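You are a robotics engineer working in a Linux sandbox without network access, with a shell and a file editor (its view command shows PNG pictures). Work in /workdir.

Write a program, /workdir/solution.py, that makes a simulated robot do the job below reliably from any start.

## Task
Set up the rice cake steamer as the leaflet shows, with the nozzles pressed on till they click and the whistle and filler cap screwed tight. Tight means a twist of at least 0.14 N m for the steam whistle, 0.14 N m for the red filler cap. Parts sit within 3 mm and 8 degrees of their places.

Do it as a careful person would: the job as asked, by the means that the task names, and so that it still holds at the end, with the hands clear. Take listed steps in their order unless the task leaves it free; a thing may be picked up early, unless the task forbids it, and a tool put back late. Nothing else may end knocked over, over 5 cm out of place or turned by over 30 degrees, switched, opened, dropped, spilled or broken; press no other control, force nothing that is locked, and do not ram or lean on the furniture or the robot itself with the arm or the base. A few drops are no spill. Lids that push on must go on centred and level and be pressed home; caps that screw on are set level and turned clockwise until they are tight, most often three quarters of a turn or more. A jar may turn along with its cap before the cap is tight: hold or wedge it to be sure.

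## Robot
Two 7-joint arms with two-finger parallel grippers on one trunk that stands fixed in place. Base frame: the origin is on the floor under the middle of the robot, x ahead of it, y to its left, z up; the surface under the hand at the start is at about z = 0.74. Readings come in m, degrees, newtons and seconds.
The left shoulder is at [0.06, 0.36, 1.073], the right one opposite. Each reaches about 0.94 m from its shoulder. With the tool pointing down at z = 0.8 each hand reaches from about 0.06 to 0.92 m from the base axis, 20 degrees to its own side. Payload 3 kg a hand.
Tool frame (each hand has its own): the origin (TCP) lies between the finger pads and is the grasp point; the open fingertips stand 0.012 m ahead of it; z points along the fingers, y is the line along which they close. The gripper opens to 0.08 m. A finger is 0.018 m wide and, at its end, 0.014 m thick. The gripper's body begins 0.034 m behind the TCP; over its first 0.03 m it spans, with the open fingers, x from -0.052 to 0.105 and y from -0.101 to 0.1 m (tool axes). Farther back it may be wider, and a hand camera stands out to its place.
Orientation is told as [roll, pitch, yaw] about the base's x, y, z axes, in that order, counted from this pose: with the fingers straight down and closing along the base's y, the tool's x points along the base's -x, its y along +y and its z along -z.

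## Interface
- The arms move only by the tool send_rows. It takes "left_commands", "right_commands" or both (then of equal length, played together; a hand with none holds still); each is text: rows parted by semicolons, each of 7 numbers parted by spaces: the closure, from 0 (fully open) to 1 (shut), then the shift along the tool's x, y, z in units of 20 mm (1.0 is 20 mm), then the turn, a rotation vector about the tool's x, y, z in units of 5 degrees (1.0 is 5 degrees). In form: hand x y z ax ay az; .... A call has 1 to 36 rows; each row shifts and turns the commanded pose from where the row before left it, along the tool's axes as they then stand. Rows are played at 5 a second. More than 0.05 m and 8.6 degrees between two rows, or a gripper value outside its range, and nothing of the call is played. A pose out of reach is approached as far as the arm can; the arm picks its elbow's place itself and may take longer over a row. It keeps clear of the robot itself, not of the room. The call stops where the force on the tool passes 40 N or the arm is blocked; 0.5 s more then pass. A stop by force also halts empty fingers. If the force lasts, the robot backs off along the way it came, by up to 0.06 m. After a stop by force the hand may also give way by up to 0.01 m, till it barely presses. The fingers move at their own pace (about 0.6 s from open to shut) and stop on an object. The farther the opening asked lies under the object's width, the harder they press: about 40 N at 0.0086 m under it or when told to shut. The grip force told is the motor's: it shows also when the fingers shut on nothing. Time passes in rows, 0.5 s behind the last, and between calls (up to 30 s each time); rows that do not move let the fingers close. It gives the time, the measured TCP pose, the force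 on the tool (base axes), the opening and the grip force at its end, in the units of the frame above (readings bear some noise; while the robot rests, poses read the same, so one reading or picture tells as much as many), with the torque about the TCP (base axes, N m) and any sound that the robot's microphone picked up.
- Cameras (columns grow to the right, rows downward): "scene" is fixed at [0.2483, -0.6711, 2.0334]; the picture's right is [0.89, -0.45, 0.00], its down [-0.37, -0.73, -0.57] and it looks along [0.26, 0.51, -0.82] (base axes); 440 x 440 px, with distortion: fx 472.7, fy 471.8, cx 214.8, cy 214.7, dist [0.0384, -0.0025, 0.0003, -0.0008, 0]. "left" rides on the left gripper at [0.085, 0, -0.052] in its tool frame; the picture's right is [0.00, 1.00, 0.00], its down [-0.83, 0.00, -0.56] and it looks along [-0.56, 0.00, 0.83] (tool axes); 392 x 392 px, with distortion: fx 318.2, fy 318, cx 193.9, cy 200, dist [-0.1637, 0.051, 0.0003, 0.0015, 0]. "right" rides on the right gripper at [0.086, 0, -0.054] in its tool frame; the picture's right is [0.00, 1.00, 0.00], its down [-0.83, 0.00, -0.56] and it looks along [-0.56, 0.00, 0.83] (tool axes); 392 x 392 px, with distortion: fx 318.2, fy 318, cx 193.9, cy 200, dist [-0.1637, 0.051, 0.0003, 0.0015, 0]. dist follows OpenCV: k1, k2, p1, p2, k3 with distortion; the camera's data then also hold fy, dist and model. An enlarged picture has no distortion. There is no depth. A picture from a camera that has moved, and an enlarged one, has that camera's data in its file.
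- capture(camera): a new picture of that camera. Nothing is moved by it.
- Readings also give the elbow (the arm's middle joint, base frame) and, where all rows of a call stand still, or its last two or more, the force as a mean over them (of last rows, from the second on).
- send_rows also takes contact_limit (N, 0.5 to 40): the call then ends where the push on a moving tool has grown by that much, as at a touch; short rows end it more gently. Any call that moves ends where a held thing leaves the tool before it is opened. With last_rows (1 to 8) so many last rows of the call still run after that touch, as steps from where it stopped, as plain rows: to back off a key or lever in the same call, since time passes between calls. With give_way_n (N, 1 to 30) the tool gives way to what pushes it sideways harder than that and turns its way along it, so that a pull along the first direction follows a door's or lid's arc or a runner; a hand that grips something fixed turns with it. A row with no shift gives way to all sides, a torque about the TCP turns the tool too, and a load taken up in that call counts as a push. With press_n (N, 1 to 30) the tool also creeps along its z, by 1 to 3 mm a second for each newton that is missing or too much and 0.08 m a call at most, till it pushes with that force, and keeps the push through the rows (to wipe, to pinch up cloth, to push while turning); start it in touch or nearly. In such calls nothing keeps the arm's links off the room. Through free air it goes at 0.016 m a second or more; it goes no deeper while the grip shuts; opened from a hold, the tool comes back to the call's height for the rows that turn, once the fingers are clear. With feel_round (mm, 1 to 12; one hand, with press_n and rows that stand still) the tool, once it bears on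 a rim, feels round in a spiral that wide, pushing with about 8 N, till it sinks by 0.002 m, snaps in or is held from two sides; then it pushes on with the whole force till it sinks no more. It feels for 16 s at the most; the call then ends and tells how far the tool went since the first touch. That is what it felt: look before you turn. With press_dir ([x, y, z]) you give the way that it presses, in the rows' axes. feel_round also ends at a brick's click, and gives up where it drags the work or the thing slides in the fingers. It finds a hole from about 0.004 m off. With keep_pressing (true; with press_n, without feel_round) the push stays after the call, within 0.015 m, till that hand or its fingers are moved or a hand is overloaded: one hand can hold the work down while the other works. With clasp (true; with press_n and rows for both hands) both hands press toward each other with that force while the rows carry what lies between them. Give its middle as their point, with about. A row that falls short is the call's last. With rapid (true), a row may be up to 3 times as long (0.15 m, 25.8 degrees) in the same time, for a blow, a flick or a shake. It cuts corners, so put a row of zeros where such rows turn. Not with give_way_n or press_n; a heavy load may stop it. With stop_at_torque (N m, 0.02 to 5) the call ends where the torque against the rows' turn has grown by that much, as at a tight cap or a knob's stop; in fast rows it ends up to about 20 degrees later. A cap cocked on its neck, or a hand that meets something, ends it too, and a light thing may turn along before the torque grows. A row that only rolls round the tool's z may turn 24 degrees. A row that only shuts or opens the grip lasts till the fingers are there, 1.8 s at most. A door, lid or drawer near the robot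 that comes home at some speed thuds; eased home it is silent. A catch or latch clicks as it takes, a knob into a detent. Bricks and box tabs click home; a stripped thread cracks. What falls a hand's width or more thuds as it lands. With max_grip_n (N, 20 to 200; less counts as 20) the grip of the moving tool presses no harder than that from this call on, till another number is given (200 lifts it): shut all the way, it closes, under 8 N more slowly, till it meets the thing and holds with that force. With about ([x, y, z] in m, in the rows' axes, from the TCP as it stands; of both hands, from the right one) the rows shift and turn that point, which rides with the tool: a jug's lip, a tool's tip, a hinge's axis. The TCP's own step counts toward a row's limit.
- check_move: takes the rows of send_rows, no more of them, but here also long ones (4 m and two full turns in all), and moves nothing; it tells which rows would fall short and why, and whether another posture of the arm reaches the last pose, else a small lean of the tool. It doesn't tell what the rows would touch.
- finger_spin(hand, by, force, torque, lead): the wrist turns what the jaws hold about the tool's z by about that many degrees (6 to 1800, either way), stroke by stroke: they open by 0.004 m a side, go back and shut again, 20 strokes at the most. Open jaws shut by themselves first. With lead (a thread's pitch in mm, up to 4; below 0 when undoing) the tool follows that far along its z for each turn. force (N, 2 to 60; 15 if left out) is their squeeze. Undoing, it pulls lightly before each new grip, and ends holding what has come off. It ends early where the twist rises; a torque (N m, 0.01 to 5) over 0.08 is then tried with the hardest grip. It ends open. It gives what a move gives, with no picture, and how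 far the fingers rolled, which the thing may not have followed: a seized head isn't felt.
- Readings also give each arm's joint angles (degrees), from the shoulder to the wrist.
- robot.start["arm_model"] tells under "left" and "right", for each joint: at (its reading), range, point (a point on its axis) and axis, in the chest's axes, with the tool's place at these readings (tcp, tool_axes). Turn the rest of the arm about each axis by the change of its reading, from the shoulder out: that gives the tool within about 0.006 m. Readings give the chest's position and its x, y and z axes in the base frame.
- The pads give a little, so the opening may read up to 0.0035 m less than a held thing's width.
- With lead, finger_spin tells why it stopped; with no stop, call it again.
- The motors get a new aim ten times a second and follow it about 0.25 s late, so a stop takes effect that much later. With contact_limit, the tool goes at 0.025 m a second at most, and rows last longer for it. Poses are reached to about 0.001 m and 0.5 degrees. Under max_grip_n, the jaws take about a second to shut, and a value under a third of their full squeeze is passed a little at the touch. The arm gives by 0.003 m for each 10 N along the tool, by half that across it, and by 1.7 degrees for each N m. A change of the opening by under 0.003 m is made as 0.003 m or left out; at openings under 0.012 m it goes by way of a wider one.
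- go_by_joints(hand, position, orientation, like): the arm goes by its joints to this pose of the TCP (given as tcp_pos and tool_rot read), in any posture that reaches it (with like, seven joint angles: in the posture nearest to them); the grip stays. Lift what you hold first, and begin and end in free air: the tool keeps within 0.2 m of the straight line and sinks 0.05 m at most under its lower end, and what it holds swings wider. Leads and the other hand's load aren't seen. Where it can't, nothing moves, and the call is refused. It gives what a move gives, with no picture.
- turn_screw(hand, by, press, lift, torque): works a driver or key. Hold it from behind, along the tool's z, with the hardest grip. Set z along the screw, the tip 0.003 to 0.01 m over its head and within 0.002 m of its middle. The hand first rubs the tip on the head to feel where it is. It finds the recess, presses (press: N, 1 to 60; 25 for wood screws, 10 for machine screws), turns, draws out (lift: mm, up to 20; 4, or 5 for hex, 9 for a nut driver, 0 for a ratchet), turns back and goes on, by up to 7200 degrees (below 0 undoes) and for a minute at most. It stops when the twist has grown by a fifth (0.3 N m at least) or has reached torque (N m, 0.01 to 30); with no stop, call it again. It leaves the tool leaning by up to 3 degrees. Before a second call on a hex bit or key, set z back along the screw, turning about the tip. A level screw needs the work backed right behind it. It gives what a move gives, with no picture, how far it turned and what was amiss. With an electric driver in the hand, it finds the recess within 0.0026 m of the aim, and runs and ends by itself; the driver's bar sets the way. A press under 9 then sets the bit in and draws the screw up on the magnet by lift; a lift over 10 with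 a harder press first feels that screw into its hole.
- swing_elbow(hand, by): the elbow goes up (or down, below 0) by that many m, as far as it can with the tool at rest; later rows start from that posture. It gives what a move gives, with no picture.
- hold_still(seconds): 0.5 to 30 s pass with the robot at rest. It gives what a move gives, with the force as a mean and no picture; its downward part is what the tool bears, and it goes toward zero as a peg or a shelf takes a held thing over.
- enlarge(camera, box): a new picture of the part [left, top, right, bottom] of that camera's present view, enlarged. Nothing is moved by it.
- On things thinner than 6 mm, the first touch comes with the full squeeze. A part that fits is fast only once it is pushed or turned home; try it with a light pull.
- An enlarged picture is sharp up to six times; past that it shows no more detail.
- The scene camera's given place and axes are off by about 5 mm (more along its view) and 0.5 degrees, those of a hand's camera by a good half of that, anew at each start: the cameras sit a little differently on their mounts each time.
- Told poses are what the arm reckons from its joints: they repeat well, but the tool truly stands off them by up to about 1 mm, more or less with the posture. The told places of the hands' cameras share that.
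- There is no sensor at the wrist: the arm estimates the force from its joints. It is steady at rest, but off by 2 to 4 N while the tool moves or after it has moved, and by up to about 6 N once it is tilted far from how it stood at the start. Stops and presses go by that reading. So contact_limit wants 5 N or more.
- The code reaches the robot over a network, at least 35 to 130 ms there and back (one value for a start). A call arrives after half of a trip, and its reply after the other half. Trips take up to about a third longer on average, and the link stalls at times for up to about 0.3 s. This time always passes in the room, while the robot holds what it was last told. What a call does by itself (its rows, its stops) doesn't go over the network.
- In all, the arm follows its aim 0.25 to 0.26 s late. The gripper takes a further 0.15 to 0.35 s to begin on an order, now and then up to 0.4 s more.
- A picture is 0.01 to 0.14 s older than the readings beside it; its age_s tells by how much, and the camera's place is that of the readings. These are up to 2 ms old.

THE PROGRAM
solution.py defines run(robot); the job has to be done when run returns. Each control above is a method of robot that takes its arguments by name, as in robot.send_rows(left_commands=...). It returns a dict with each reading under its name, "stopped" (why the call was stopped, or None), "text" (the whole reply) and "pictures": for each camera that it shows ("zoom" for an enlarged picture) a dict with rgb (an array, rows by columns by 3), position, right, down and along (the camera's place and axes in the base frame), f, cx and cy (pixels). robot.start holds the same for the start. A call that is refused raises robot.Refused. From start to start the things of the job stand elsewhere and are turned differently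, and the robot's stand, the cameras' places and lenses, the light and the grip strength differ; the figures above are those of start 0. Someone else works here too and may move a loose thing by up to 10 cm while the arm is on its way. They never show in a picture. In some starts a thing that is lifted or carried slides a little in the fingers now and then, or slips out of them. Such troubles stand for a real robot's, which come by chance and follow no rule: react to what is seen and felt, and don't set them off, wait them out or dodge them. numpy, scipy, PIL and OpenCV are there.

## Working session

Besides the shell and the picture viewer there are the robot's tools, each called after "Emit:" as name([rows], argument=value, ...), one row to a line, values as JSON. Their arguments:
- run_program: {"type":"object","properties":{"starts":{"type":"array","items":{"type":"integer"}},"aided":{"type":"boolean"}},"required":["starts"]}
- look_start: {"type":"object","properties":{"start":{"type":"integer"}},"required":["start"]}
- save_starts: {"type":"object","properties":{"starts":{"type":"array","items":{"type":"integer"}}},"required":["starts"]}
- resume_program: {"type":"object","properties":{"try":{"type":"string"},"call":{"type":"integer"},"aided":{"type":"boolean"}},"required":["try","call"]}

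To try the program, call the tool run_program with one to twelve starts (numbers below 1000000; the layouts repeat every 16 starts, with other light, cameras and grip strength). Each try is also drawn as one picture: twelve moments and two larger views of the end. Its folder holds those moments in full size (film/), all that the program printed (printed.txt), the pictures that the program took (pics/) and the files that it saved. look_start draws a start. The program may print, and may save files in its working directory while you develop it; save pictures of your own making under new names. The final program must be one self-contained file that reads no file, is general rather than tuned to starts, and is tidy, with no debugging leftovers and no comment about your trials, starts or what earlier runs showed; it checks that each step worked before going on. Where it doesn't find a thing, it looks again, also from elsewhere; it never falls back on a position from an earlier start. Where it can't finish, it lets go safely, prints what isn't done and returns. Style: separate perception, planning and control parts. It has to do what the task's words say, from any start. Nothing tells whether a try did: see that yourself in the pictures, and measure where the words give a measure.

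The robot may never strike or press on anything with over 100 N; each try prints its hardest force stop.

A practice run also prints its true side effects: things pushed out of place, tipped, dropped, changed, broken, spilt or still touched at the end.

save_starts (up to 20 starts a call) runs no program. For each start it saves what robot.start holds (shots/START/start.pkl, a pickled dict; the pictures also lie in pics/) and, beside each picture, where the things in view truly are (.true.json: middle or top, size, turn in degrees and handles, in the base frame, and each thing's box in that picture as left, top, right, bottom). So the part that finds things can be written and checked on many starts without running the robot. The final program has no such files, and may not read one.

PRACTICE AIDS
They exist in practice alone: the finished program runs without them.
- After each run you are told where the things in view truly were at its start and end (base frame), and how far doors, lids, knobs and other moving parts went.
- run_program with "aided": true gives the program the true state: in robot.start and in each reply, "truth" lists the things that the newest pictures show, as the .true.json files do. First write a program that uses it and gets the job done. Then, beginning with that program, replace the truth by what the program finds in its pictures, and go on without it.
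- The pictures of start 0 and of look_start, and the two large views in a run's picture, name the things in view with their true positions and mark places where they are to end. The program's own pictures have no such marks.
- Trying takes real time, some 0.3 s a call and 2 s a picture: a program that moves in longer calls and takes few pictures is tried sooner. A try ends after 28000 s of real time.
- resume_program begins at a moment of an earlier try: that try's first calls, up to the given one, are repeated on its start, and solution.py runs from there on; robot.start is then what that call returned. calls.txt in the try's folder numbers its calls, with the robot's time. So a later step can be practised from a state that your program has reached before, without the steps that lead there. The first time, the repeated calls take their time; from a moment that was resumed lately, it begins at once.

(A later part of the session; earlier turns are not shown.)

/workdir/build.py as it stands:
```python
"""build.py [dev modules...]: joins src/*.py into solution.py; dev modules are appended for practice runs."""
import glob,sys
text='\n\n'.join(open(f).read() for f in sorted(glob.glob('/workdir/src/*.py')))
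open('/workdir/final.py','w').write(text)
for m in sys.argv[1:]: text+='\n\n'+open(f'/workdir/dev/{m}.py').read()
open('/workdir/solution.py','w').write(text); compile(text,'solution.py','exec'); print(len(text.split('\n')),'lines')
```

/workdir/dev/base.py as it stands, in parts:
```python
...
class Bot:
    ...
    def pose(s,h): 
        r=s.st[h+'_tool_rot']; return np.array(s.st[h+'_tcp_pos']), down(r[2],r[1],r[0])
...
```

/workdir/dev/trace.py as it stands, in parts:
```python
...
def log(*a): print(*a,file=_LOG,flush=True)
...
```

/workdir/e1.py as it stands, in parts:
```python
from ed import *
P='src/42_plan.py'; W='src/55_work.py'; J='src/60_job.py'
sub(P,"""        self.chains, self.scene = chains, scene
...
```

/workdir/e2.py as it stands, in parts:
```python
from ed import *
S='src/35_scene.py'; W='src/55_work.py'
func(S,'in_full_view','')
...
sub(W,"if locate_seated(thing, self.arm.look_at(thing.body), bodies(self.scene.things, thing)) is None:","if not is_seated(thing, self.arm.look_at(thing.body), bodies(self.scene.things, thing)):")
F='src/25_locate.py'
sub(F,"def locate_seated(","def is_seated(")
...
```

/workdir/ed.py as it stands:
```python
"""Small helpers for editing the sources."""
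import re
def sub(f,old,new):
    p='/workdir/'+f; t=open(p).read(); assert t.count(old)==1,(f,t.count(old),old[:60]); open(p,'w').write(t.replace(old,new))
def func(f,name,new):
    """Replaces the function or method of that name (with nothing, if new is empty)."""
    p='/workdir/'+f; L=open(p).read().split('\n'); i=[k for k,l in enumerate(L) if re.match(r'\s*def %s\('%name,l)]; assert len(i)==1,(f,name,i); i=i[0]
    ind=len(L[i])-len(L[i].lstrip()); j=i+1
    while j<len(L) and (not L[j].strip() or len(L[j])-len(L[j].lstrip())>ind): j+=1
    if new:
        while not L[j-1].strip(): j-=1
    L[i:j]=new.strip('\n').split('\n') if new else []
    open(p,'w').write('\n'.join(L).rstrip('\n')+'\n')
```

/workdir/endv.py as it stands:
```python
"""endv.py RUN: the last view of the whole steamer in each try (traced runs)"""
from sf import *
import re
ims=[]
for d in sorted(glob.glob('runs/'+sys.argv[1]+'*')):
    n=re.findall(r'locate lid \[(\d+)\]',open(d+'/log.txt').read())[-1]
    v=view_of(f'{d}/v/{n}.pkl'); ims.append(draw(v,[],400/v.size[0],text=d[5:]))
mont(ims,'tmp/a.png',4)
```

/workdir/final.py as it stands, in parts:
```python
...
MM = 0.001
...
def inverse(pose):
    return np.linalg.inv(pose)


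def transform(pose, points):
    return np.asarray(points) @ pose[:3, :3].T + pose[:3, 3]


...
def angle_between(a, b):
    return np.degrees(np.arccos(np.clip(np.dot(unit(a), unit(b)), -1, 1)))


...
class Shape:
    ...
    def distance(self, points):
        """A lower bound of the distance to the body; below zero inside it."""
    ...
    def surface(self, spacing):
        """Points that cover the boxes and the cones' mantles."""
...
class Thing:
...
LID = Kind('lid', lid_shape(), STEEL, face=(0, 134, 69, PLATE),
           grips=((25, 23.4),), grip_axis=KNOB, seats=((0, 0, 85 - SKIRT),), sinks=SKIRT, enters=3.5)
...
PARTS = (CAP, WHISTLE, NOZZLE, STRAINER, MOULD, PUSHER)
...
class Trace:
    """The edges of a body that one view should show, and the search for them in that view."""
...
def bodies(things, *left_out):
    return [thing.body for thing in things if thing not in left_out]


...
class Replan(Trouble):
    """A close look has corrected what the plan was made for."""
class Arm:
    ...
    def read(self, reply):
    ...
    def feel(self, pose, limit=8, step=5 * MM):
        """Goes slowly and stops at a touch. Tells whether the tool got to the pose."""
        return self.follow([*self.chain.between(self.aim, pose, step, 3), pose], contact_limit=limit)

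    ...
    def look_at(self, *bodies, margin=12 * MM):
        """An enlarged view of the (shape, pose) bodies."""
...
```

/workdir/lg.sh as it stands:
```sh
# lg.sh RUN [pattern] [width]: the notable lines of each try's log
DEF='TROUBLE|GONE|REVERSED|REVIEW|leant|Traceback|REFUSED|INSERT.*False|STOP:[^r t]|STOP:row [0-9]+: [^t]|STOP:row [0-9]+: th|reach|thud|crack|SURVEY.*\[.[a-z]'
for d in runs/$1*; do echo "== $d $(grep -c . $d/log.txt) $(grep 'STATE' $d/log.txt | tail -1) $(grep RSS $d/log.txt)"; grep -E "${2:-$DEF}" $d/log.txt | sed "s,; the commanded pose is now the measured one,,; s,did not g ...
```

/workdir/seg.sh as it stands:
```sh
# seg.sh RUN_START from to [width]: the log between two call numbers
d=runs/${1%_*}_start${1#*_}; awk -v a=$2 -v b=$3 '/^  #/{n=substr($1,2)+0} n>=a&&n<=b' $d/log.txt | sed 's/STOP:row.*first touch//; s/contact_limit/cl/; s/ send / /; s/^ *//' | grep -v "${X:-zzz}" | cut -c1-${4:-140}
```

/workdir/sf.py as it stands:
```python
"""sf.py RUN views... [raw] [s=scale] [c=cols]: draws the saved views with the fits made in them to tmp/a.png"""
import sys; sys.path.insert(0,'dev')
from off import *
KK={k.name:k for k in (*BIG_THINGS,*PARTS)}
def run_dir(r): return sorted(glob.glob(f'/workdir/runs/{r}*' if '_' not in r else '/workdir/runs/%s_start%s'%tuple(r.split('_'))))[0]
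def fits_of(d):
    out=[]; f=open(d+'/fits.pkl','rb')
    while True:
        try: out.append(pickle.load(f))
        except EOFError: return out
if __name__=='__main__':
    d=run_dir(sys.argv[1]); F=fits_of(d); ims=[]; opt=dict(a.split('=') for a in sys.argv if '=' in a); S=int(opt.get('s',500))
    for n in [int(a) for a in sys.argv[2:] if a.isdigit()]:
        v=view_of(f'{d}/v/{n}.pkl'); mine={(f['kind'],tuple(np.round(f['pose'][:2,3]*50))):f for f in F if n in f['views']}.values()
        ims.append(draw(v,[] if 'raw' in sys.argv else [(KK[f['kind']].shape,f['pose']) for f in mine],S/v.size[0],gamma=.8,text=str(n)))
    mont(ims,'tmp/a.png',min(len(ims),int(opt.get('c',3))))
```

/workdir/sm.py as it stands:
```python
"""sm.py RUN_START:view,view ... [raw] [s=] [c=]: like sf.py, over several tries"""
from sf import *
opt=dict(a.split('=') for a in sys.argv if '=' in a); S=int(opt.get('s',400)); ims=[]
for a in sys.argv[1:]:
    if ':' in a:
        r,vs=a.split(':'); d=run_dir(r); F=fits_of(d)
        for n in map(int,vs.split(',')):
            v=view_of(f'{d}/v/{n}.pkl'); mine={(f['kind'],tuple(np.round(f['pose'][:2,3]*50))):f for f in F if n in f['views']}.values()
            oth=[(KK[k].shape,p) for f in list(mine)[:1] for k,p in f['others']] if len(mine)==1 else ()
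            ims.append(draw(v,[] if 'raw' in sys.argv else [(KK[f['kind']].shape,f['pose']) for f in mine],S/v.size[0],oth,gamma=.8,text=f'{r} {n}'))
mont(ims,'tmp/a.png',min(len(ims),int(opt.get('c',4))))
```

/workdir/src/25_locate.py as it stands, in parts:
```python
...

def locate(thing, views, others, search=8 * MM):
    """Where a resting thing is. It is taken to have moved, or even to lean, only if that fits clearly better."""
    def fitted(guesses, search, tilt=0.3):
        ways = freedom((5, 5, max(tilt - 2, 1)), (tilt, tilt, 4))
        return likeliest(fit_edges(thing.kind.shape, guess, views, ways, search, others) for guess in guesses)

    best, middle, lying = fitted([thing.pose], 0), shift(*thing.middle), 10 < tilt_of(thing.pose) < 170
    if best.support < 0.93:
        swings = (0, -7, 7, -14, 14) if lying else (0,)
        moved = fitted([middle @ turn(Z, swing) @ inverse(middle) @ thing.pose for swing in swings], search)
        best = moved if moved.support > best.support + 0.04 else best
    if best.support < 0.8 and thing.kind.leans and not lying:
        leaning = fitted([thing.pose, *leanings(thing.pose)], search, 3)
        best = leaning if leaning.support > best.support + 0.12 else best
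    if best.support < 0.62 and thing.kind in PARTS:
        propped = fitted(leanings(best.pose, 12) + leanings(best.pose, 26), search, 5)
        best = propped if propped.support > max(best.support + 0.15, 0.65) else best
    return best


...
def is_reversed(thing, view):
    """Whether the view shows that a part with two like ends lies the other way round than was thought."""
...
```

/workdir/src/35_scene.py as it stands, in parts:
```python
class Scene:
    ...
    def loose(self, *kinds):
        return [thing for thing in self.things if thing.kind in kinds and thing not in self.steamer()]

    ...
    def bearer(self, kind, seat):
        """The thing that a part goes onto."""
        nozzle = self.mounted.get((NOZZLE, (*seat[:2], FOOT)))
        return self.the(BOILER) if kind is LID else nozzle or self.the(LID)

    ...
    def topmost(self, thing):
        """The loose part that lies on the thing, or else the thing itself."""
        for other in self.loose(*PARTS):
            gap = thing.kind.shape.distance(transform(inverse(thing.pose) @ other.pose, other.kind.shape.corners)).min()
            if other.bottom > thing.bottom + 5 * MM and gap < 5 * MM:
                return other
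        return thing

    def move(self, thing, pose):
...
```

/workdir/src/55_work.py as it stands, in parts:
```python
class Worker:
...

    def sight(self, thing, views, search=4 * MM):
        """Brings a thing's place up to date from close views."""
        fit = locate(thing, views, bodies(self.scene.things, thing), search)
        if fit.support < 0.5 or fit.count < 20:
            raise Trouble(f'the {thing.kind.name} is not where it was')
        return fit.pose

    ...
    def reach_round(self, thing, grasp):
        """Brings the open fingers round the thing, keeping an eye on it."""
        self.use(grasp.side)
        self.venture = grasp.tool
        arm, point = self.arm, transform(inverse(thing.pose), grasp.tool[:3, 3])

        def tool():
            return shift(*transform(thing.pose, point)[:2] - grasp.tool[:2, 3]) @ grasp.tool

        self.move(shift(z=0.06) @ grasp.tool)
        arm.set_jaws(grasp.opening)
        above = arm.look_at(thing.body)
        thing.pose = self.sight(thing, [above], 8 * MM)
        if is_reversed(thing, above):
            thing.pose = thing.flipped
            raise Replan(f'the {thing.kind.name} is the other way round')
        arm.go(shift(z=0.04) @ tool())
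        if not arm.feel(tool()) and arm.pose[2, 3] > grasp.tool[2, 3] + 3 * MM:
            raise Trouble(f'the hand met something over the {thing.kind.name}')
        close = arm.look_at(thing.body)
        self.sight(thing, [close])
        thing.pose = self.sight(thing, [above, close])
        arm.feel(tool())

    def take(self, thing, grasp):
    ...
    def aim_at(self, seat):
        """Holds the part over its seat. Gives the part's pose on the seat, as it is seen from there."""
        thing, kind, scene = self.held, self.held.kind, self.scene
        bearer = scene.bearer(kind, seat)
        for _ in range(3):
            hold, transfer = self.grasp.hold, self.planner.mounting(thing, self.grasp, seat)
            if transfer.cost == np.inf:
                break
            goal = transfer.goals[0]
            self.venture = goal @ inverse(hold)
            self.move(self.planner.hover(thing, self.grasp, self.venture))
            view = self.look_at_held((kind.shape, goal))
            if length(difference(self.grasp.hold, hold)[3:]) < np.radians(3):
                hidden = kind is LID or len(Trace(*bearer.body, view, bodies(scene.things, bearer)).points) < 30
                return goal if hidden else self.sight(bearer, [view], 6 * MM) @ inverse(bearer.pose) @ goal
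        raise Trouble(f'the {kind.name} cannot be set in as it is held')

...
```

```bash
cd /workdir && python3 sm.py 021_53:71,72 021_51:36,37,38,39 021_50:111 c=4; bash seg.sh 021_51 198 260 150 | head -40
```

```text
#198 t210 r n5 [775.5 -77.6 790.3] [-0.2, 7.8, -30.6] F [-1.4, 2.5, -0.4] w31.4/44 
locate_held filler cap [39] s0.92 n118 [-1.5 0.0 6.2](-0.1 -24.0 0.0)
TROUBLE do the filler cap cannot be set in as it is held
#200 t217 r n24 [350.7 51.8 789.8] [-0.4, 6.3, 59.8] F [0.9, 1.1, 2.5] w31.4/44 
locate_held filler cap [40] s0.96 n110 [-0.1 -0.1 0.0](-0.2 0.2 -0.0)
#202 t218 r n3 cl=8 [350.1 51.0 781.4] [-0.5, 5.8, 59.8] F [0.4, 1.7, 2.0] w31.4/44 
#203 t220 r n6 cl=6 [350.2 51.5 760.7] [-0.5, 5.8, 59.8] F [-0.3, 3.1, 2.0] w31.4/44 STOP:row 6: touch
#204 t221 r n2 [350.2 51.6 760.7] [-0.5, 5.8, 59.8] F [-0.2, 3.2, 1.5] w41.5/0 
#205 t223 r n4 [350.5 51.7 821.0] [-0.5, 5.8, 59.8] F [-0.1, 2.5, -0.3] w41.5/0 
#206 t224 r n5 [350.5 51.6 881.0] [-0.5, 5.8, 59.8] F [-1.4, 2.0, 0.9] w41.5/0 
STATE 206 stock cpu 38 real 280
#207 t228 r n14 [360.7 -400.1 1169.7] [-0.2, 10.1, -0.1] F [-0.8, 3.1, 0.2] w41.5/0 
#208 t229 go_b r n1 [360.6 -400.2 1169.7] [-0.2, 10.1, -0.1] F [-0.7, 3.9, 0.2] w41.5/0  from [-10 -40   3 139   0  90  -8] to [ -7 -40   0 139  -1  9
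#209 t230 l n2 [359.6 499.8 1170.1] [-0.2, 10.2, -0.1] F [2.4, 0.2, -1.9] w79.9/0 
#210 t231 go_b l n1 [359.6 499.7 1170.1] [-0.2, 10.2, -0.1] F [2.4, 0.1, -1.8] w79.9/0  from [-22 -35   0 135  -3  88 -22] to [-22 -35   0 135  -3  88
#211 t233 l n8 [480.2 240.1 1170.3] [0.2, 30.0, 0.0] F [0.7, 0.0, -0.3] w79.9/0 
#216 t235 l n6 [670.0 219.8 1170.1] [0.0, 15.2, 0.1] F [2.2, 0.8, -0.7] w79.9/0 
#221 t238 l n9 [679.7 540.8 1169.0] [0.1, 14.9, 0.1] F [2.0, 1.7, -0.4] w79.9/0 
#226 t240 l n6 [480.0 549.7 1169.8] [-0.2, 29.9, -0.2] F [2.1, 2.2, -0.1] w79.9/0 
#231 t242 l n4 [360.2 499.4 1169.8] [0.1, 9.9, -0.3] F [-0.1, 1.1, 0.0] w79.9/0 
#232 t243 go_b l n1 [360.2 499.3 1170.0] [0.1, 10.0, -0.3] F [-0.1, -0.2, -0.3] w79.9/0  from [-31 -35   7 136   0  88 -26] to [-22 -35   0 136  -3  8
#233 t246 r n9 [480.0 -80.1 1170.2] [0.1, 29.8, 0.0] F [-2.1, 3.8, 0.9] w79.4/0 
#238 t248 r n5 [650.1 -100.4 1169.4] [0.0, 15.0, -0.1] F [-1.7, 2.4, 1.2] w79.4/0 
#243 t250 r n8 [679.9 -399.6 1170.1] [0.1, 14.9, -0.1] F [-0.6, 3.4, 0.9] w79.4/0 
#248 t252 r n6 [480.5 -399.8 1170.6] [0.1, 30.0, 0.0] F [-1.7, 3.2, 1.3] w79.4/0 
#253 t254 r n4 [360.5 -400.0 1169.5] [0.0, 10.0, 0.0] F [-1.1, 2.2, -0.7] w79.4/0 
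#254 t255 go_b r n1 [360.3 -399.9 1170.6] [0.0, 10.1, 0.0] F [-1.0, 1.3, -0.3] w79.4/0  from [-14 -40   6 139   2  90 -10] to [ -7 -40   0 139  -1  91
locate lid [41, 42, 43, 44, 45, 46, 47, 48] s0.81 n1166 [-0.1 0.4 1.3](-0.7 -0.2 -0.1)
SURVEY 41 48 missing [] changed []
#255 t265 l n10 [590.4 242.1 1086.4] [0.2, 19.8, 0.8] F [0.1, 0.5, -0.9] w79.9/0 
#256 t266 go_b l n1 [590.6 242.0 1086.2] [0.1, 19.9, 0.8] F [0.8, 0.4, 1.0] w79.9/0  from [-8 11 21 99  0 88 13] to [ 6 11  5 99  3 89 11] [590.6 242.
locate lid [49] s0.85 n464 [-0.1 -0.3 0.4](-0.1 -0.2 0.0)
seated review False filler cap [50] s0.17 n131 [0.6 0.9 0.0](0.0 -0.1 -0.0)
seated review False whistle [51] s0.08 n186 [-1.8 1.5 -0.1](6.1 2.5 134.8)
seated review False nozzle [52] s0.05 n325 [-0.4 -0.8 -0.1](0.1 -0.0 -0.0)
seated review False nozzle [53] s0.04 n320 [1.0 2.8 0.1](-0.4 0.1 0.0)
seated review False nozzle [54] s0.04 n312 [-1.0 -2.7 -0.0](0.2 -0.1 0.0)
seated review False nozzle [55] s0.05 n321 [-1.4 -2.0 0.1](0.3 -0.2 0.0)
seated review False pusher [56] s0.19 n107 [2.9 2.1 -0.3](-1.2 0.6 0.0)
```

View /workdir/tmp/a.png

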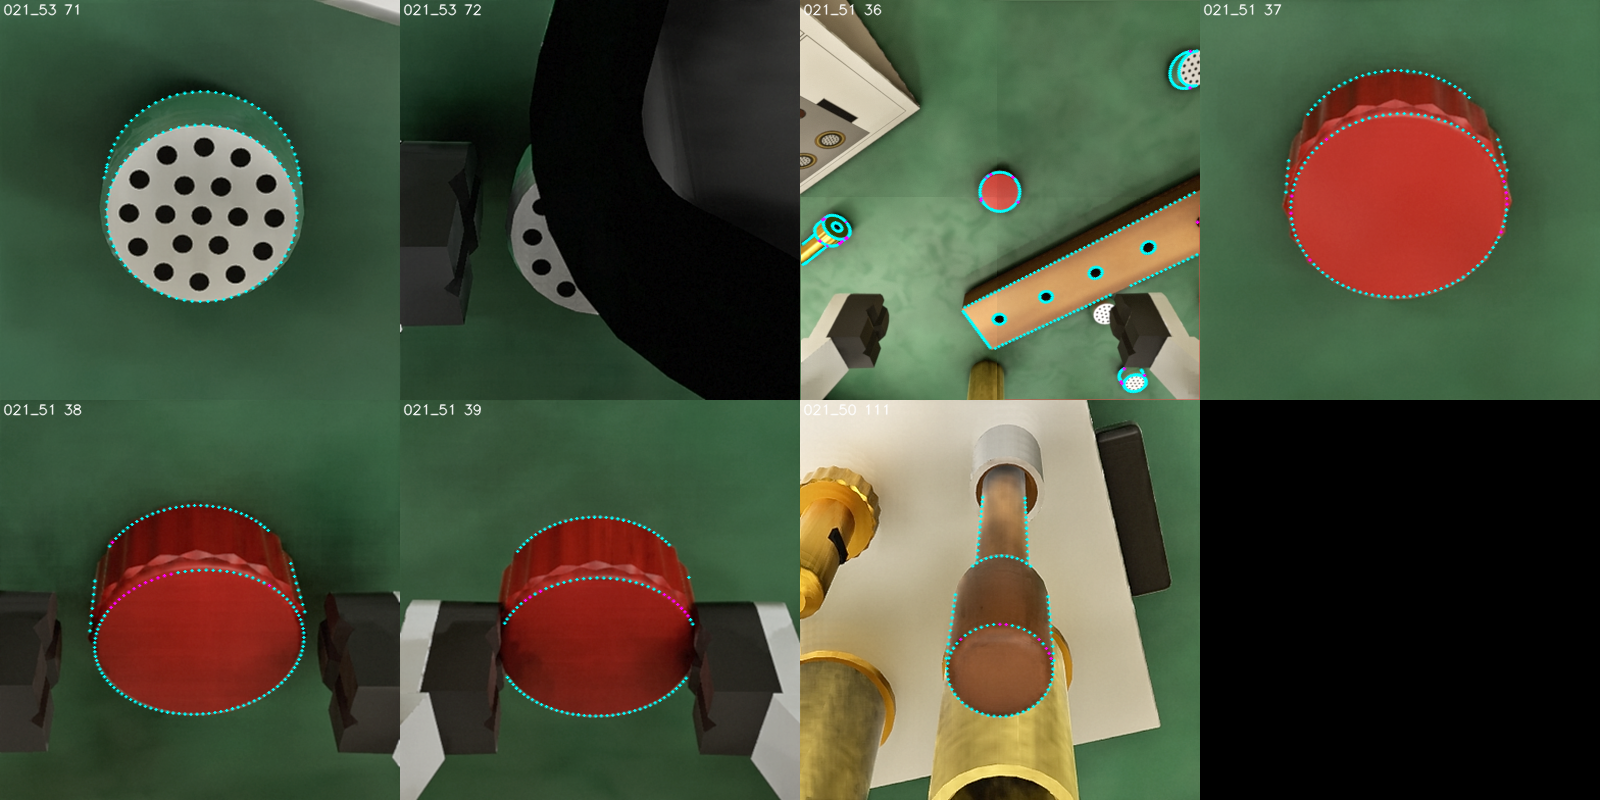

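```bash
cd /workdir && cat > e3.py <<'EOF'
from ed import *
sub('src/25_locate.py','''def locate(thing, views, others, search=8 * MM):
''','''def gap(thing, others):
    """About how far the thing is from the nearest of the (shape, pose) bodies."""
    corners = transform(thing.pose, thing.kind.shape.surface(6 * MM))
    return min((shape.distance(transform(inverse(pose), corners)).min() for shape, pose in others), default=np.inf)


def locate(thing, views, others, search=8 * MM):
''')
sub('src/25_locate.py','''    corners = transform(thing.pose, thing.kind.shape.surface(6 * MM))
    return min((shape.distance(transform(inverse(pose), corners))''','''    points = transform(thing.pose, thing.kind.shape.surface(6 * MM))
    return min((shape.distance(transform(inverse(pose), points))''')
sub('src/25_locate.py','if best.support < 0.62 and thing.kind in PARTS:','if best.support < 0.62 and thing.kind in PARTS and gap(Thing(thing.kind, best.pose), others) < 5 * MM:')
sub('src/35_scene.py','''        for other in self.loose(*PARTS):
            gap = thing.kind.shape.distance(transform(inverse(thing.pose) @ other.pose, other.kind.shape.corners)).min()
            if other.bottom > thing.bottom + 5 * MM and gap < 5 * MM:
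                return other
        return thing
''','''        return next((other for other in self.loose(*PARTS)
                     if other.bottom > thing.bottom + 5 * MM and gap(other, [thing.body]) < 5 * MM), thing)
''')
sub('src/55_work.py','''    def sight(self, thing, views, search=4 * MM):''','''    def in_sight(self, thing, view):
        """Whether enough of the thing should show in the view to tell where it is."""
        return len(Trace(*thing.body, view, bodies(self.scene.things, thing)).points) >= 30

    def sight(self, thing, views, search=4 * MM):''')
sub('src/55_work.py','''        above = arm.look_at(thing.body)
        thing.pose = self.sight(thing, [above], 8 * MM)
        if is_reversed(thing, above):
            thing.pose = thing.flipped
            raise Replan(f'the {thing.kind.name} is the other way round')
''','''        above, planned_axis = arm.look_at(thing.body), thing.pose[:3, 2]
        thing.pose = self.sight(thing, [above], 8 * MM)
        if is_reversed(thing, above):
            thing.pose = thing.flipped
        if angle_between(thing.pose[:3, 2], planned_axis) > 15:
            raise Replan(f'the {thing.kind.name} does not lie as was thought')
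''')
sub('src/55_work.py','''        self.sight(thing, [close])
        thing.pose = self.sight(thing, [above, close])
        arm.feel(tool())
''','''        if self.in_sight(thing, close):
            self.sight(thing, [close])
            thing.pose = self.sight(thing, [above, close])
            arm.feel(tool())
''')
sub('src/55_work.py','''                hidden = kind is LID or len(Trace(*bearer.body, view, bodies(scene.things, bearer)).points) < 30
''','''                hidden = kind is LID or not self.in_sight(bearer, view)
''')
EOF
python3 e3.py && python3 build.py trace
python3 - <<'EOF'
import glob,re,collections
# how many edge points the close and above looks had
c=collections.defaultdict(list)
for d in glob.glob('/workdir/runs/0[12][1789]*'):
    try: L=open(d+'/log.txt').read().split('\n')
    except: continue
    for a,b in zip(L,L[1:]):
        m=re.match(r'\s+locate (\D+) \[\d+\] s(\S+) n(\d+)',b)
        if m: c[m[1],'close' if 'contact_limit' in a else 'other'].append(int(m[3]))
for k,v in sorted(c.items()): print(k,len(v),sorted(v)[:8])
EOF
```

```text
2251 lines
('filler cap', 'close') 63 [100, 100, 101, 107, 135, 138, 141, 143]
('filler cap', 'other') 76 [70, 71, 72, 79, 90, 101, 101, 102]
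('lid', 'close') 36 [9, 18, 22, 47, 48, 56, 83, 85]
('lid', 'other') 376 [30, 34, 35, 36, 37, 37, 39, 39]
('mould', 'close') 125 [234, 234, 234, 234, 234, 236, 236, 236]
('mould', 'other') 130 [216, 216, 239, 240, 240, 321, 323, 329]
('nozzle', 'close') 109 [244, 246, 247, 247, 247, 247, 247, 247]
('nozzle', 'other') 314 [63, 64, 65, 68, 68, 70, 70, 75]
('pusher', 'close') 33 [129, 144, 144, 145, 148, 150, 150, 151]
('pusher', 'other') 40 [69, 71, 74, 74, 113, 123, 126, 127]
('strainer', 'close') 115 [0, 0, 0, 68, 74, 74, 91, 96]
('strainer', 'other') 116 [37, 74, 94, 98, 106, 112, 113, 114]
('whistle', 'close') 66 [131, 156, 163, 164, 164, 170, 172, 175]
('whistle', 'other') 75 [84, 147, 171, 196, 196, 219, 219, 219]
```

Emit:
run_program(starts=[56,57,58,60,61,63,75,78])

```text
start 56: the program ran to its end; ended at 1166 s after 770 calls; force stops 0; side effects: none; picture: runs/022_start56/film.png
truly, at the start (base frame, m): steamer boiler middle [0.634, 0.158, 0.782], turned -88.0 degrees; steamer lid middle [0.683, 0.53, 0.76], turned -91.0 degrees; cake strainer middle [0.711, -0.273, 0.748], turned -47.0 degrees; bamboo mould middle [0.539, -0.037, 0.776], turned -29.0 degrees; cake strainer middle [0.858, -0.097, 0.748], turned -141.0 degrees; bamboo mould middle [0.795, 0.155, 0.776], turned -23.0 degrees; cake strainer middle [0.639, -0.313, 0.748], turned 159.0 degrees; bamboo mould middle [0.528, -0.182, 0.776], turned -164.0 degrees; cake strainer middle [0.807, -0.108, 0.748], turned 27.0 degrees; bamboo mould middle [0.434, -0.234, 0.776], turned -78.0 degrees; cake pusher middle [0.663, -0.243, 0.803], turned -93.0 degrees; steam nozzle middle [0.507, 0.062, 0.749], turned -100.0 degrees; steam nozzle middle [0.548, 0.391, 0.749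], turned 127.0 degrees; steam nozzle middle [0.518, 0.135, 0.749], turned 69.0 degrees; steam nozzle middle [0.404, 0.216, 0.749], turned 82.0 degrees; steam whistle middle [0.765, -0.107, 0.75], turned 72.0 degrees
truly, at the end (base frame, m): steamer boiler middle [0.636, 0.157, 0.782], turned -87.0 degrees; steamer lid middle [0.636, 0.158, 0.837], turned -87.0 degrees; bamboo mould middle [0.599, 0.246, 0.868], turned 76.0 degrees; cake strainer middle [0.608, 0.068, 0.848], turned -92.0 degrees; bamboo mould middle [0.602, 0.187, 0.868], turned 70.0 degrees; cake strainer middle [0.602, 0.187, 0.848], turned 88.0 degrees; cake pusher middle [0.678, 0.053, 0.887], turned -58.0 degrees; steam nozzle middle [0.606, 0.127, 0.837], turned -48.0 degrees; steam nozzle middle [0.6, 0.247, 0.837], turned -174.0 degrees; steam nozzle middle [0.608, 0.067, 0.837], turned 119.0 degrees; steam nozzle middle [0.603, 0.187, 0.838], turned -135.0 degrees; steam whistle middle [0.673, 0.105, 0.858], turned -43.0 degrees; red filler cap middle [0.665, 0.25, 0.835], turned -47.0 degrees
Trouble with the nozzle: the right arm did not get through (stopped in row 5 (right hand): the held thing left the tool; the commanded pose is now the measured one).
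Trouble with the mould: the left arm did not get through (stopped in row 4 (left hand): the held thing left the tool; the commanded pose is now the measured one).
The steamer is set up.

start 57: the program ran to its end; ended at 1108 s after 746 calls; force stops 0; side effects: none; picture: runs/022_start57/film.png
truly, at the start (base frame, m): steamer boiler middle [0.556, 0.111, 0.782], turned -175.0 degrees; steamer lid middle [0.737, 0.423, 0.76], turned 76.0 degrees; cake strainer middle [0.587, -0.452, 0.748], turned 12.0 degrees; bamboo mould middle [0.519, -0.339, 0.776], turned 168.0 degrees; cake strainer middle [0.602, -0.166, 0.748], turned -77.0 degrees; bamboo mould middle [0.844, -0.396, 0.776], turned -7.0 degrees; cake strainer middle [0.771, -0.244, 0.748], turned -40.0 degrees; bamboo mould middle [0.339, -0.12, 0.776], turned 39.0 degrees; cake strainer middle [0.683, -0.426, 0.748], turned -165.0 degrees; bamboo mould middle [0.817, -0.314, 0.776], turned -108.0 degrees; cake pusher middle [0.665, -0.36, 0.803], turned -101.0 degrees; steam nozzle middle [0.589, 0.346, 0.749], turned 135.0 degrees; steam nozzle middle [0.509, 0.236, 0.749], turned -124.0 degrees; steam nozzle middle [0.432, 0.44, 0.749], turned -51.0 degrees; steam nozzle middle [0.515, 0.341, 0.749], turned 5.0 degrees; steam whistle middle [0.482, -0.06, 0.75], turned 48.0 degrees
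truly, at the end (base frame, m): steamer boiler middle [0.555, 0.111, 0.782], turned -175.0 degrees; steamer lid middle [0.554, 0.111, 0.837], turned -175.0 degrees; bamboo mould middle [0.52, 0.14, 0.868], turned 52.0 degrees; cake strainer middle [0.64, 0.151, 0.848], turned -27.0 degrees; bamboo mould middle [0.461, 0.135, 0.868], turned -3.0 degrees; bamboo mould middle [0.64, 0.151, 0.868], turned 2.0 degrees; cake pusher middle [0.45, 0.065, 0.887], turned -180.0 degrees; steam nozzle middle [0.641, 0.151, 0.837], turned -85.0 degrees; steam nozzle middle [0.462, 0.134, 0.838], turned -120.0 degrees; steam nozzle middle [0.522, 0.14, 0.838], turned -64.0 degrees; steam nozzle middle [0.581, 0.146, 0.838], turned -109.0 degrees; steam whistle middle [0.503, 0.072, 0.858], turned -145.0 degrees; red filler cap middle [0.647, 0.086, 0.835], turned 22.0 degrees
Trouble with the whistle: the whistle is not where it was.
Trouble with the pusher: the pusher does not sit where it should.
The steamer is set up.

start 58: the program ran to its end; ended at 1069 s after 710 calls; force stops 0; side effects: none; picture: runs/022_start58/film.png
truly, at the start (base frame, m): steamer boiler middle [0.66, 0.002, 0.782], turned -90.0 degrees; steamer lid middle [0.818, 0.38, 0.76], turned 50.0 degrees; cake strainer middle [0.478, -0.015, 0.748], turned -4.0 degrees; bamboo mould middle [0.799, -0.161, 0.776], turned -36.0 degrees; cake strainer middle [0.613, -0.515, 0.748], turned 62.0 degrees; bamboo mould middle [0.48, -0.197, 0.776], turned -18.0 degrees; cake strainer middle [0.616, -0.206, 0.748], turned -143.0 degrees; bamboo mould middle [0.809, -0.341, 0.776], turned 0.0 degrees; cake strainer middle [0.801, -0.41, 0.748], turned 155.0 degrees; bamboo mould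 middle [0.456, -0.102, 0.776], turned -12.0 degrees; cake pusher middle [0.708, -0.403, 0.803], turned -89.0 degrees; steam nozzle middle [0.793, 0.095, 0.749], turned -108.0 degrees; steam nozzle middle [0.598, 0.277, 0.749], turned 38.0 degrees; steam nozzle middle [0.561, 0.394, 0.749], turned -27.0 degrees; steam nozzle middle [0.392, 0.168, 0.749], turned 52.0 degrees; steam whistle middle [0.878, -0.275, 0.75], turned 51.0 degrees
truly, at the end (base frame, m): steamer boiler middle [0.659, 0.003, 0.782], turned -90.0 degrees; steamer lid middle [0.659, 0.003, 0.837], turned 91.0 degrees; bamboo mould middle [0.69, 0.033, 0.868], turned -108.0 degrees; bamboo mould middle [0.692, -0.086, 0.868], turned -180.0 degrees; bamboo mould middle [0.691, -0.027, 0.868], turned 69.0 degrees; cake pusher middle [0.621, 0.111, 0.887], turned 165.0 degrees; steam nozzle middle [0.69, 0.094, 0.837], turned 6.0 degrees; steam nozzle middle [0.691, -0.026, 0.837], turned 101.0 degrees; steam nozzle middle [0.691, 0.034, 0.838], turned -77.0 degrees; steam nozzle middle [0.692, -0.086, 0.837], turned -77.0 degrees; steam whistle middle [0.625, 0.058, 0.858], turned 85.0 degrees; red filler cap middle [0.627, -0.087, 0.835], turned -175.0 degrees
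Trouble with the filler cap: the right arm did not get through (stopped in row 6 (right hand): the held thing left the tool; the commanded pose is now the measured one).
The steamer is set up.

start 60: the program ran to its end; ended at 1739 s after 1230 calls; force stops 0; side effects: none; picture: runs/022_start60/film.png
truly, at the start (base frame, m): steamer boiler middle [0.606, 0.113, 0.782], turned -92.0 degrees; steamer lid middle [0.85, 0.439, 0.76], turned 170.0 degrees; cake strainer middle [0.538, -0.161, 0.748], turned -35.0 degrees; bamboo mould middle [0.483, 0.005, 0.776], turned 17.0 degrees; cake strainer middle [0.896, -0.221, 0.748], turned 136.0 degrees; bamboo mould middle [0.818, -0.34, 0.776], turned 174.0 degrees; cake strainer middle [0.726, -0.248, 0.753], turned -141.0 degrees; bamboo mould middle [0.363, -0.238, 0.776], turned 178.0 degrees; cake strainer middle [0.796, -0.257, 0.748], turned 155.0 degrees; bamboo mould middle [0.746, -0.365, 0.776], turned -23.0 degrees; cake pusher middle [0.667, -0.302, 0.803], turned -93.0 degrees; steam nozzle middle [0.632, 0.356, 0.749], turned 62.0 degrees; steam nozzle middle [0.448, 0.161, 0.749], turned -68.0 degrees; steam nozzle middle [0.485, 0.533, 0.749], turned 162.0 degrees; steam nozzle middle [0.44, 0.239, 0.749], turned 51.0 degrees; steam whistle middle [0.743, -0.041, 0.75], turned 81.0 degrees
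truly, at the end (base frame, m): steamer boiler middle [0.605, 0.113, 0.782], turned -89.0 degrees; steamer lid middle [0.605, 0.114, 0.837], turned 91.0 degrees; bamboo mould middle [0.637, 0.085, 0.868], turned 122.0 degrees; bamboo mould middle [0.636, 0.146, 0.868], turned 110.0 degrees; cake strainer middle [0.635, 0.205, 0.848], turned -31.0 degrees; bamboo mould middle [0.635, 0.205, 0.868], turned 34.0 degrees; bamboo mould middle [0.639, 0.026, 0.868], turned 174.0 degrees; cake pusher middle [0.567, 0.221, 0.887], turned 52.0 degrees; steam nozzle middle [0.639, 0.025, 0.838], turned 138.0 degrees; steam nozzle middle [0.638, 0.085, 0.837], turned -106.0 degrees; steam nozzle middle [0.635, 0.205, 0.837], turned 103.0 degrees; steam nozzle middle [0.636, 0.145, 0.837], turned 19.0 degrees; steam whistle middle [0.57, 0.168, 0.858], turned -110.0 degrees; red filler cap middle [0.574, 0.023, 0.835], turned -124.0 degrees
Trouble with the filler cap: the filler cap does not sit where it should.
Trouble with the whistle: the lid is not where it was.
Trouble with the whistle: the lid is not where it was.
Trouble with the whistle: the lid is not where it was.
Trouble with the whistle: the lid is not where it was.
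The steamer is set up.

start 61: the program ran to its end; ended at 972 s after 655 calls; force stops 0; side effects: none; picture: runs/022_start61/film.png
truly, at the start (base frame, m): steamer boiler middle [0.622, -0.014, 0.782], turned -5.0 degrees; steamer lid middle [0.858, 0.341, 0.76], turned -177.0 degrees; cake strainer middle [0.883, -0.369, 0.748], turned 112.0 degrees; bamboo mould middle [0.576, -0.235, 0.776], turned -126.0 degrees; cake strainer middle [0.928, -0.301, 0.748], turned 167.0 degrees; bamboo mould middle [0.776, -0.417, 0.776], turned 173.0 degrees; cake strainer middle [0.522, -0.335, 0.748], turned 119.0 degrees; bamboo mould middle [0.584, -0.428, 0.776], turned -5.0 degrees; cake strainer middle [0.78, -0.487, 0.748], turned 165.0 degrees; bamboo mould middle [0.538, -0.535, 0.776], turned 144.0 degrees; cake pusher middle [0.687, -0.422, 0.803], turned -94.0 degrees; steam nozzle middle [0.628, 0.43, 0.749], turned 87.0 degrees; steam nozzle middle [0.568, 0.185, 0.749], turned -84.0 degrees; steam nozzle middle [0.711, 0.461, 0.749], turned 24.0 degrees; steam nozzle middle [0.527, 0.42, 0.749], turned -63.0 degrees; steam whistle middle [0.856, -0.217, 0.75], turned -99.0 degrees
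truly, at the end (base frame, m): steamer boiler middle [0.622, -0.014, 0.782], turned -5.0 degrees; steamer lid middle [0.621, -0.014, 0.837], turned 175.0 degrees; cake strainer middle [0.594, 0.021, 0.848], turned 77.0 degrees; bamboo mould middle [0.653, 0.015, 0.868], turned -86.0 degrees; cake strainer middle [0.534, 0.026, 0.848], turned 95.0 degrees; bamboo mould middle [0.713, 0.01, 0.868], turned -177.0 degrees; cake strainer middle [0.713, 0.011, 0.848], turned -140.0 degrees; bamboo mould middle [0.593, 0.021, 0.868], turned 34.0 degrees; cake strainer middle [0.653, 0.016, 0.848], turned 115.0 degrees; bamboo mould middle [0.533, 0.025, 0.868], turned -132.0 degrees; cake pusher middle [0.511, -0.041, 0.887], turned -50.0 degrees; steam nozzle middle [0.714, 0.01, 0.837], turned 57.0 degrees; steam nozzle middle [0.594, 0.02, 0.837], turned -57.0 degrees; steam nozzle middle [0.654, 0.015, 0.837], turned -27.0 degrees; steam whistle middle [0.564, -0.044, 0.858], turned 130.0 degrees; red filler cap middle [0.708, -0.054, 0.835], turned 10.0 degrees
Trouble with the nozzle: the nozzle is not where it was.
The steamer is set up.

start 63: the program ran to its end; ended at 1037 s after 642 calls; force stops 0; side effects: none; picture: runs/022_start63/film.png
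truly, at the start (base frame, m): steamer boiler middle [0.608, 0.086, 0.782], turned -179.0 degrees; steamer lid middle [0.679, 0.566, 0.76], turned 68.0 degrees; cake strainer middle [0.588, -0.22, 0.748], turned -15.0 degrees; bamboo mould middle [0.564, -0.052, 0.776], turned 89.0 degrees; cake strainer middle [0.783, -0.203, 0.748], turned 177.0 degrees; bamboo mould middle [0.552, -0.378, 0.776], turned -147.0 degrees; cake strainer middle [0.482, -0.115, 0.748], turned -40.0 degrees; bamboo mould middle [0.412, -0.164, 0.776], turned 33.0 degrees; cake strainer middle [0.507, -0.275, 0.748], turned -2.0 degrees; bamboo mould middle [0.83, -0.27, 0.776], turned -162.0 degrees; cake pusher middle [0.666, -0.33, 0.803], turned -88.0 degrees; steam nozzle middle [0.595, 0.256, 0.749], turned 110.0 degrees; steam nozzle middle [0.701, 0.231, 0.749], turned -102.0 degrees; steam nozzle middle [0.753, 0.347, 0.749], turned -97.0 degrees; steam nozzle middle [0.588, 0.359, 0.749], turned -76.0 degrees; steam whistle middle [0.714, -0.045, 0.75], turned 44.0 degrees
truly, at the end (base frame, m): steamer boiler middle [0.608, 0.086, 0.782], turned -179.0 degrees; steamer lid middle [0.608, 0.087, 0.837], turned -179.0 degrees; bamboo mould middle [0.518, 0.117, 0.868], turned 5.0 degrees; bamboo mould middle [0.578, 0.118, 0.868], turned -44.0 degrees; cake pusher middle [0.501, 0.048, 0.887], turned -8.0 degrees; steam nozzle middle [0.578, 0.118, 0.837], turned -172.0 degrees; steam nozzle middle [0.698, 0.12, 0.837], turned -177.0 degrees; steam nozzle middle [0.638, 0.119, 0.838], turned -8.0 degrees; steam nozzle middle [0.518, 0.117, 0.837], turned 75.0 degrees; steam whistle middle [0.554, 0.051, 0.858], turned -145.0 degrees
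The steamer is set up.

start 75: the program ran to its end; ended at 1127 s after 779 calls; force stops 0; side effects: none; picture: runs/022_start75/film.png
truly, at the start (base frame, m): steamer boiler middle [0.669, 0.195, 0.782], turned 178.0 degrees; steamer lid middle [0.764, 0.484, 0.76], turned 54.0 degrees; cake strainer middle [0.798, -0.231, 0.763], turned 54.0 degrees; bamboo mould middle [0.563, 0.034, 0.776], turned 8.0 degrees; cake strainer middle [0.582, -0.382, 0.748], turned -16.0 degrees; bamboo mould middle [0.522, -0.234, 0.776], turned 141.0 degrees; cake strainer middle [0.554, -0.047, 0.748], turned 52.0 degrees; bamboo mould middle [0.77, -0.316, 0.776], turned 40.0 degrees; cake strainer middle [0.746, -0.175, 0.748], turned 82.0 degrees; bamboo mould middle [0.885, -0.253, 0.776], turned 39.0 degrees; cake pusher middle [0.664, -0.297, 0.803], turned -79.0 degrees; steam nozzle middle [0.458, -0.006, 0.749], turned -139.0 degrees; steam nozzle middle [0.471, 0.072, 0.749], turned 121.0 degrees; steam nozzle middle [0.579, 0.326, 0.749], turned 170.0 degrees; steam nozzle middle [0.365, 0.169, 0.749], turned 29.0 degrees; steam whistle middle [0.65, 0.037, 0.75], turned 91.0 degrees
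truly, at the end (base frame, m): steamer boiler middle [0.669, 0.196, 0.782], turned 178.0 degrees; steamer lid middle [0.669, 0.195, 0.837], turned 178.0 degrees; bamboo mould middle [0.759, 0.223, 0.868], turned -41.0 degrees; cake strainer middle [0.639, 0.228, 0.848], turned -155.0 degrees; bamboo mould middle [0.699, 0.226, 0.868], turned 37.0 degrees; cake strainer middle [0.7, 0.225, 0.848], turned 94.0 degrees; bamboo mould middle [0.639, 0.228, 0.868], turned 107.0 degrees; cake strainer middle [0.58, 0.23, 0.848], turned -116.0 degrees; bamboo mould middle [0.579, 0.23, 0.868], turned 65.0 degrees; cake pusher middle [0.56, 0.163, 0.887], turned 52.0 degrees; steam nozzle middle [0.76, 0.224, 0.837], turned 68.0 degrees; steam nozzle middle [0.7, 0.226, 0.837], turned -5.0 degrees; steam nozzle middle [0.58, 0.23, 0.837], turned -165.0 degrees; steam nozzle middle [0.64, 0.228, 0.837], turned 118.0 degrees; steam whistle middle [0.613, 0.163, 0.858], turned -69.0 degrees; red filler cap middle [0.758, 0.159, 0.835], turned 153.0 degrees
Trouble with the nozzle: the nozzle is not where it was.
Trouble with the nozzle: the left arm did not get through (stopped in row 4 (left hand): the held thing left the tool; the commanded pose is now the measured one).
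The steamer is set up.

start 78: the program ran to its end; ended at 1267 s after 889 calls; force stops 1, the hardest at 40 N; side effects: none; picture: runs/022_start78/film.png
truly, at the start (base frame, m): steamer boiler middle [0.601, 0.155, 0.782], turned 6.0 degrees; steamer lid middle [0.766, 0.429, 0.76], turned -81.0 degrees; cake strainer middle [0.514, -0.064, 0.748], turned -117.0 degrees; bamboo mould middle [0.798, 0.064, 0.776], turned 21.0 degrees; cake strainer middle [0.589, 0.0, 0.748], turned -25.0 degrees; bamboo mould middle [0.8, -0.003, 0.776], turned 5.0 degrees; cake strainer middle [0.6, -0.135, 0.748], turned -16.0 degrees; bamboo mould middle [0.495, -0.234, 0.776], turned -132.0 degrees; cake strainer middle [0.818, -0.132, 0.748], turned -106.0 degrees; bamboo mould middle [0.81, -0.39, 0.776], turned -39.0 degrees; cake pusher middle [0.676, -0.239, 0.803], turned -95.0 degrees; steam nozzle middle [0.635, 0.386, 0.749], turned 1.0 degrees; steam nozzle middle [0.62, 0.477, 0.749], turned -6.0 degrees; steam nozzle middle [0.583, 0.572, 0.749], turned 56.0 degrees; steam nozzle middle [0.525, 0.359, 0.749], turned 164.0 degrees; steam whistle middle [0.791, 0.173, 0.75], turned -98.0 degrees
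truly, at the end (base frame, m): steamer boiler middle [0.576, 0.152, 0.782], turned 5.0 degrees; steamer lid middle [0.575, 0.153, 0.837], turned -176.0 degrees; cake strainer middle [0.661, 0.191, 0.848], turned 172.0 degrees; bamboo mould middle [0.661, 0.191, 0.868], turned 144.0 degrees; cake strainer middle [0.542, 0.183, 0.848], turned -141.0 degrees; bamboo mould middle [0.483, 0.178, 0.868], turned 19.0 degrees; cake strainer middle [0.601, 0.187, 0.848], turned 63.0 degrees; bamboo mould middle [0.541, 0.183, 0.868], turned 142.0 degrees; cake strainer middle [0.483, 0.178, 0.848], turned -55.0 degrees; bamboo mould middle [0.601, 0.187, 0.868], turned -81.0 degrees; cake pusher middle [0.469, 0.109, 0.887], turned -126.0 degrees; steam nozzle middle [0.662, 0.192, 0.837], turned 170.0 degrees; steam nozzle middle [0.542, 0.182, 0.837], turned 17.0 degrees; steam nozzle middle [0.602, 0.187, 0.837], turned 147.0 degrees; steam nozzle middle [0.482, 0.178, 0.837], turned -179.0 degrees; steam whistle middle [0.522, 0.115, 0.858], turned 159.0 degrees
Trouble with the whistle: the left arm did not get through (stopped in row 6 (left hand): the held thing left the tool; the commanded pose is now the measured one).
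Trouble with the nozzle: the nozzle is not where it was.
Trouble with the pusher: the pusher does not sit where it should.
The steamer is set up.
```

```bash
cd /workdir; bash lg.sh 022; python3 endv.py 022; for d in runs/022*; do echo -n "$(grep -c 'snap\|click' $d/log.txt) "; done
```

```text
== runs/022_start56 664 STATE 770 end cpu 148 real 1858 RSS 259
  #133 t140 send r n5 press_n=9 feel_round=4 [663.2 246.4 849.9] [-0.2, -26.8, 47.6] F [-0.2, 1.0, 2.4] w31.9/42 STOP:row 5: it sank and bears again, or is held from two sides the right tool went since the first touch: [
  #302 t568 send r n5 [507.1 61.3 791.3] [-0.1, -7.9, -15.3] F [-1.0, -0.3, -0.1] w0.0/33 STOP:row 5: the held thing left the tool
TROUBLE do the right arm did not get through (stopped in row 5 (right hand): the held thing left the tool)
  #562 t902 send l n17 [546.6 -86.4 866.7] [0.2, -0.2, -84.5] F [1.2, -0.9, -0.7] w0.0/32 STOP:row 4: the held thing left the tool
TROUBLE do the left arm did not get through (stopped in row 4 (left hand): the held thing left the tool)
SURVEY 109 116 missing [] changed ['mould [542.0 -95.8 759.0] t90']
== runs/022_start57 649 STATE 746 end cpu 108 real 1760 RSS 257
GONE 33 ['whistle [480.0 -90.0 750.3] t96']
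TROUBLE do the whistle is not where it was
SURVEY 34 41 missing [] changed ['whistle [482.0 -74.3 750.3] t96']
  #309 t439 send r n5 press_n=9 feel_round=4 [506.0 64.5 877.2] [0.1, 71.5, -68.2] F [-2.2, -5.8, 2.8] w13.9/42 STOP:row 5: it sank and bears again, or is held from two sides the right tool went since the first touch: [0
TROUBLE do the pusher does not sit where it should
REVIEW changed [('lid', 0), ('filler cap', 0), ('whistle', 0), ('nozzle', 0), ('nozzle', 1), ('nozzle', 2), ('nozzle', 3), ('strainer', 0), ('strainer', 1), ('strainer', 2), ('strainer', 3), ('mould', 0), ('mould', 1), (
== runs/022_start58 634 STATE 710 end cpu 125 real 1710 RSS 257
  #125 t116 send r n16 [511.7 -275.7 826.2] [0.5, 0.0, 102.1] F [1.6, -2.1, 0.7] w0.0/0 STOP:row 6: the held thing left the tool
TROUBLE do the right arm did not get through (stopped in row 6 (right hand): the held thing left the tool)
SURVEY 22 29 missing [] changed ['filler cap [488.8 -314.3 747.1] t0']
  #313 t415 send l n5 press_n=9 feel_round=4 [628.3 66.6 877.1] [0.8, -50.9, -105.7] F [1.0, 0.1, 1.0] w14.0/40 STOP:row 5: it sank and bears again, or is held from two sides the left tool went since the first touch: [-0
== runs/022_start60 964 STATE 1230 end cpu 322 real 2797 RSS 376
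TROUBLE do the filler cap does not sit where it should
SURVEY 34 41 missing ['filler cap'] changed ['boiler [598.0 112.8 783.3] t0', 'lid [598.1 112.8 837.5] t0']
REVIEW changed [('lid', 0), ('filler cap', 0)]
TROUBLE do the lid is not where it was
  #804 t1036 send l n5 press_n=9 feel_round=4 [570.2 167.1 878.4] [1.1, 0.1, -75.5] F [0.0, -0.7, 2.2] w15.0/44 STOP:row 5: it sank and bears again, or is held from two sides the left tool went since the first touch: [0.
== runs/022_start61 582 STATE 655 end cpu 111 real 1602 RSS 258
TROUBLE do the nozzle is not where it was
SURVEY 40 47 missing [] changed ['nozzle [661.1 371.8 749.2] t0']
== runs/022_start63 598 STATE 642 end cpu 118 real 1652 RSS 253
  #244 t379 send l n5 press_n=9 feel_round=4 [547.2 44.2 876.1] [0.5, 71.2, -134.0] F [-2.2, -0.1, 2.5] w13.9/39 STOP:row 5: it sank and bears again, or is held from two sides the left tool went since the first touch: [-
== runs/022_start75 670 STATE 779 end cpu 142 real 1820 RSS 261
TROUBLE do the nozzle is not where it was
SURVEY 50 57 missing [] changed ['nozzle [495.0 -42.4 749.2] t0']
  #391 t609 send l n27 [493.6 86.6 843.8] [-0.1, -0.1, 12.8] F [-0.4, 0.3, 0.1] w0.0/31 STOP:row 4: the held thing left the tool
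TROUBLE do the left arm did not get through (stopped in row 4 (left hand): the held thing left the tool)
SURVEY 73 80 missing [] changed ['nozzle [488.2 79.4 749.2] t0']
== runs/022_start78 748 STATE 889 end cpu 213 real 2082 RSS 270
  #253 t427 send l n29 [731.3 365.8 870.3] [16.2, -26.2, 7.1] F [-0.4, 2.8, -1.0] w0.0/34 STOP:row 6: the held thing left the tool
TROUBLE do the left arm did not get through (stopped in row 6 (left hand): the held thing left the tool)
SURVEY 45 52 missing [] changed ['whistle [768.5 447.6 750.3] t96']
TROUBLE do the nozzle is not where it was
SURVEY 87 94 missing [] changed ['nozzle [536.1 265.3 749.2] t0']
  #552 t851 send l n2 [484.3 178.1 846.2] [0.0, -14.8, -86.1] F [1.3, 0.3, 0.3] w26.3/45 STOP:row 2: the force on the tool passed its limit at 40 N (the readings are from after the stop) stops so far: 1, the hardest at 4
TROUBLE do the pusher does not sit where it should
4 4 4 4 4 4 4 4 
```

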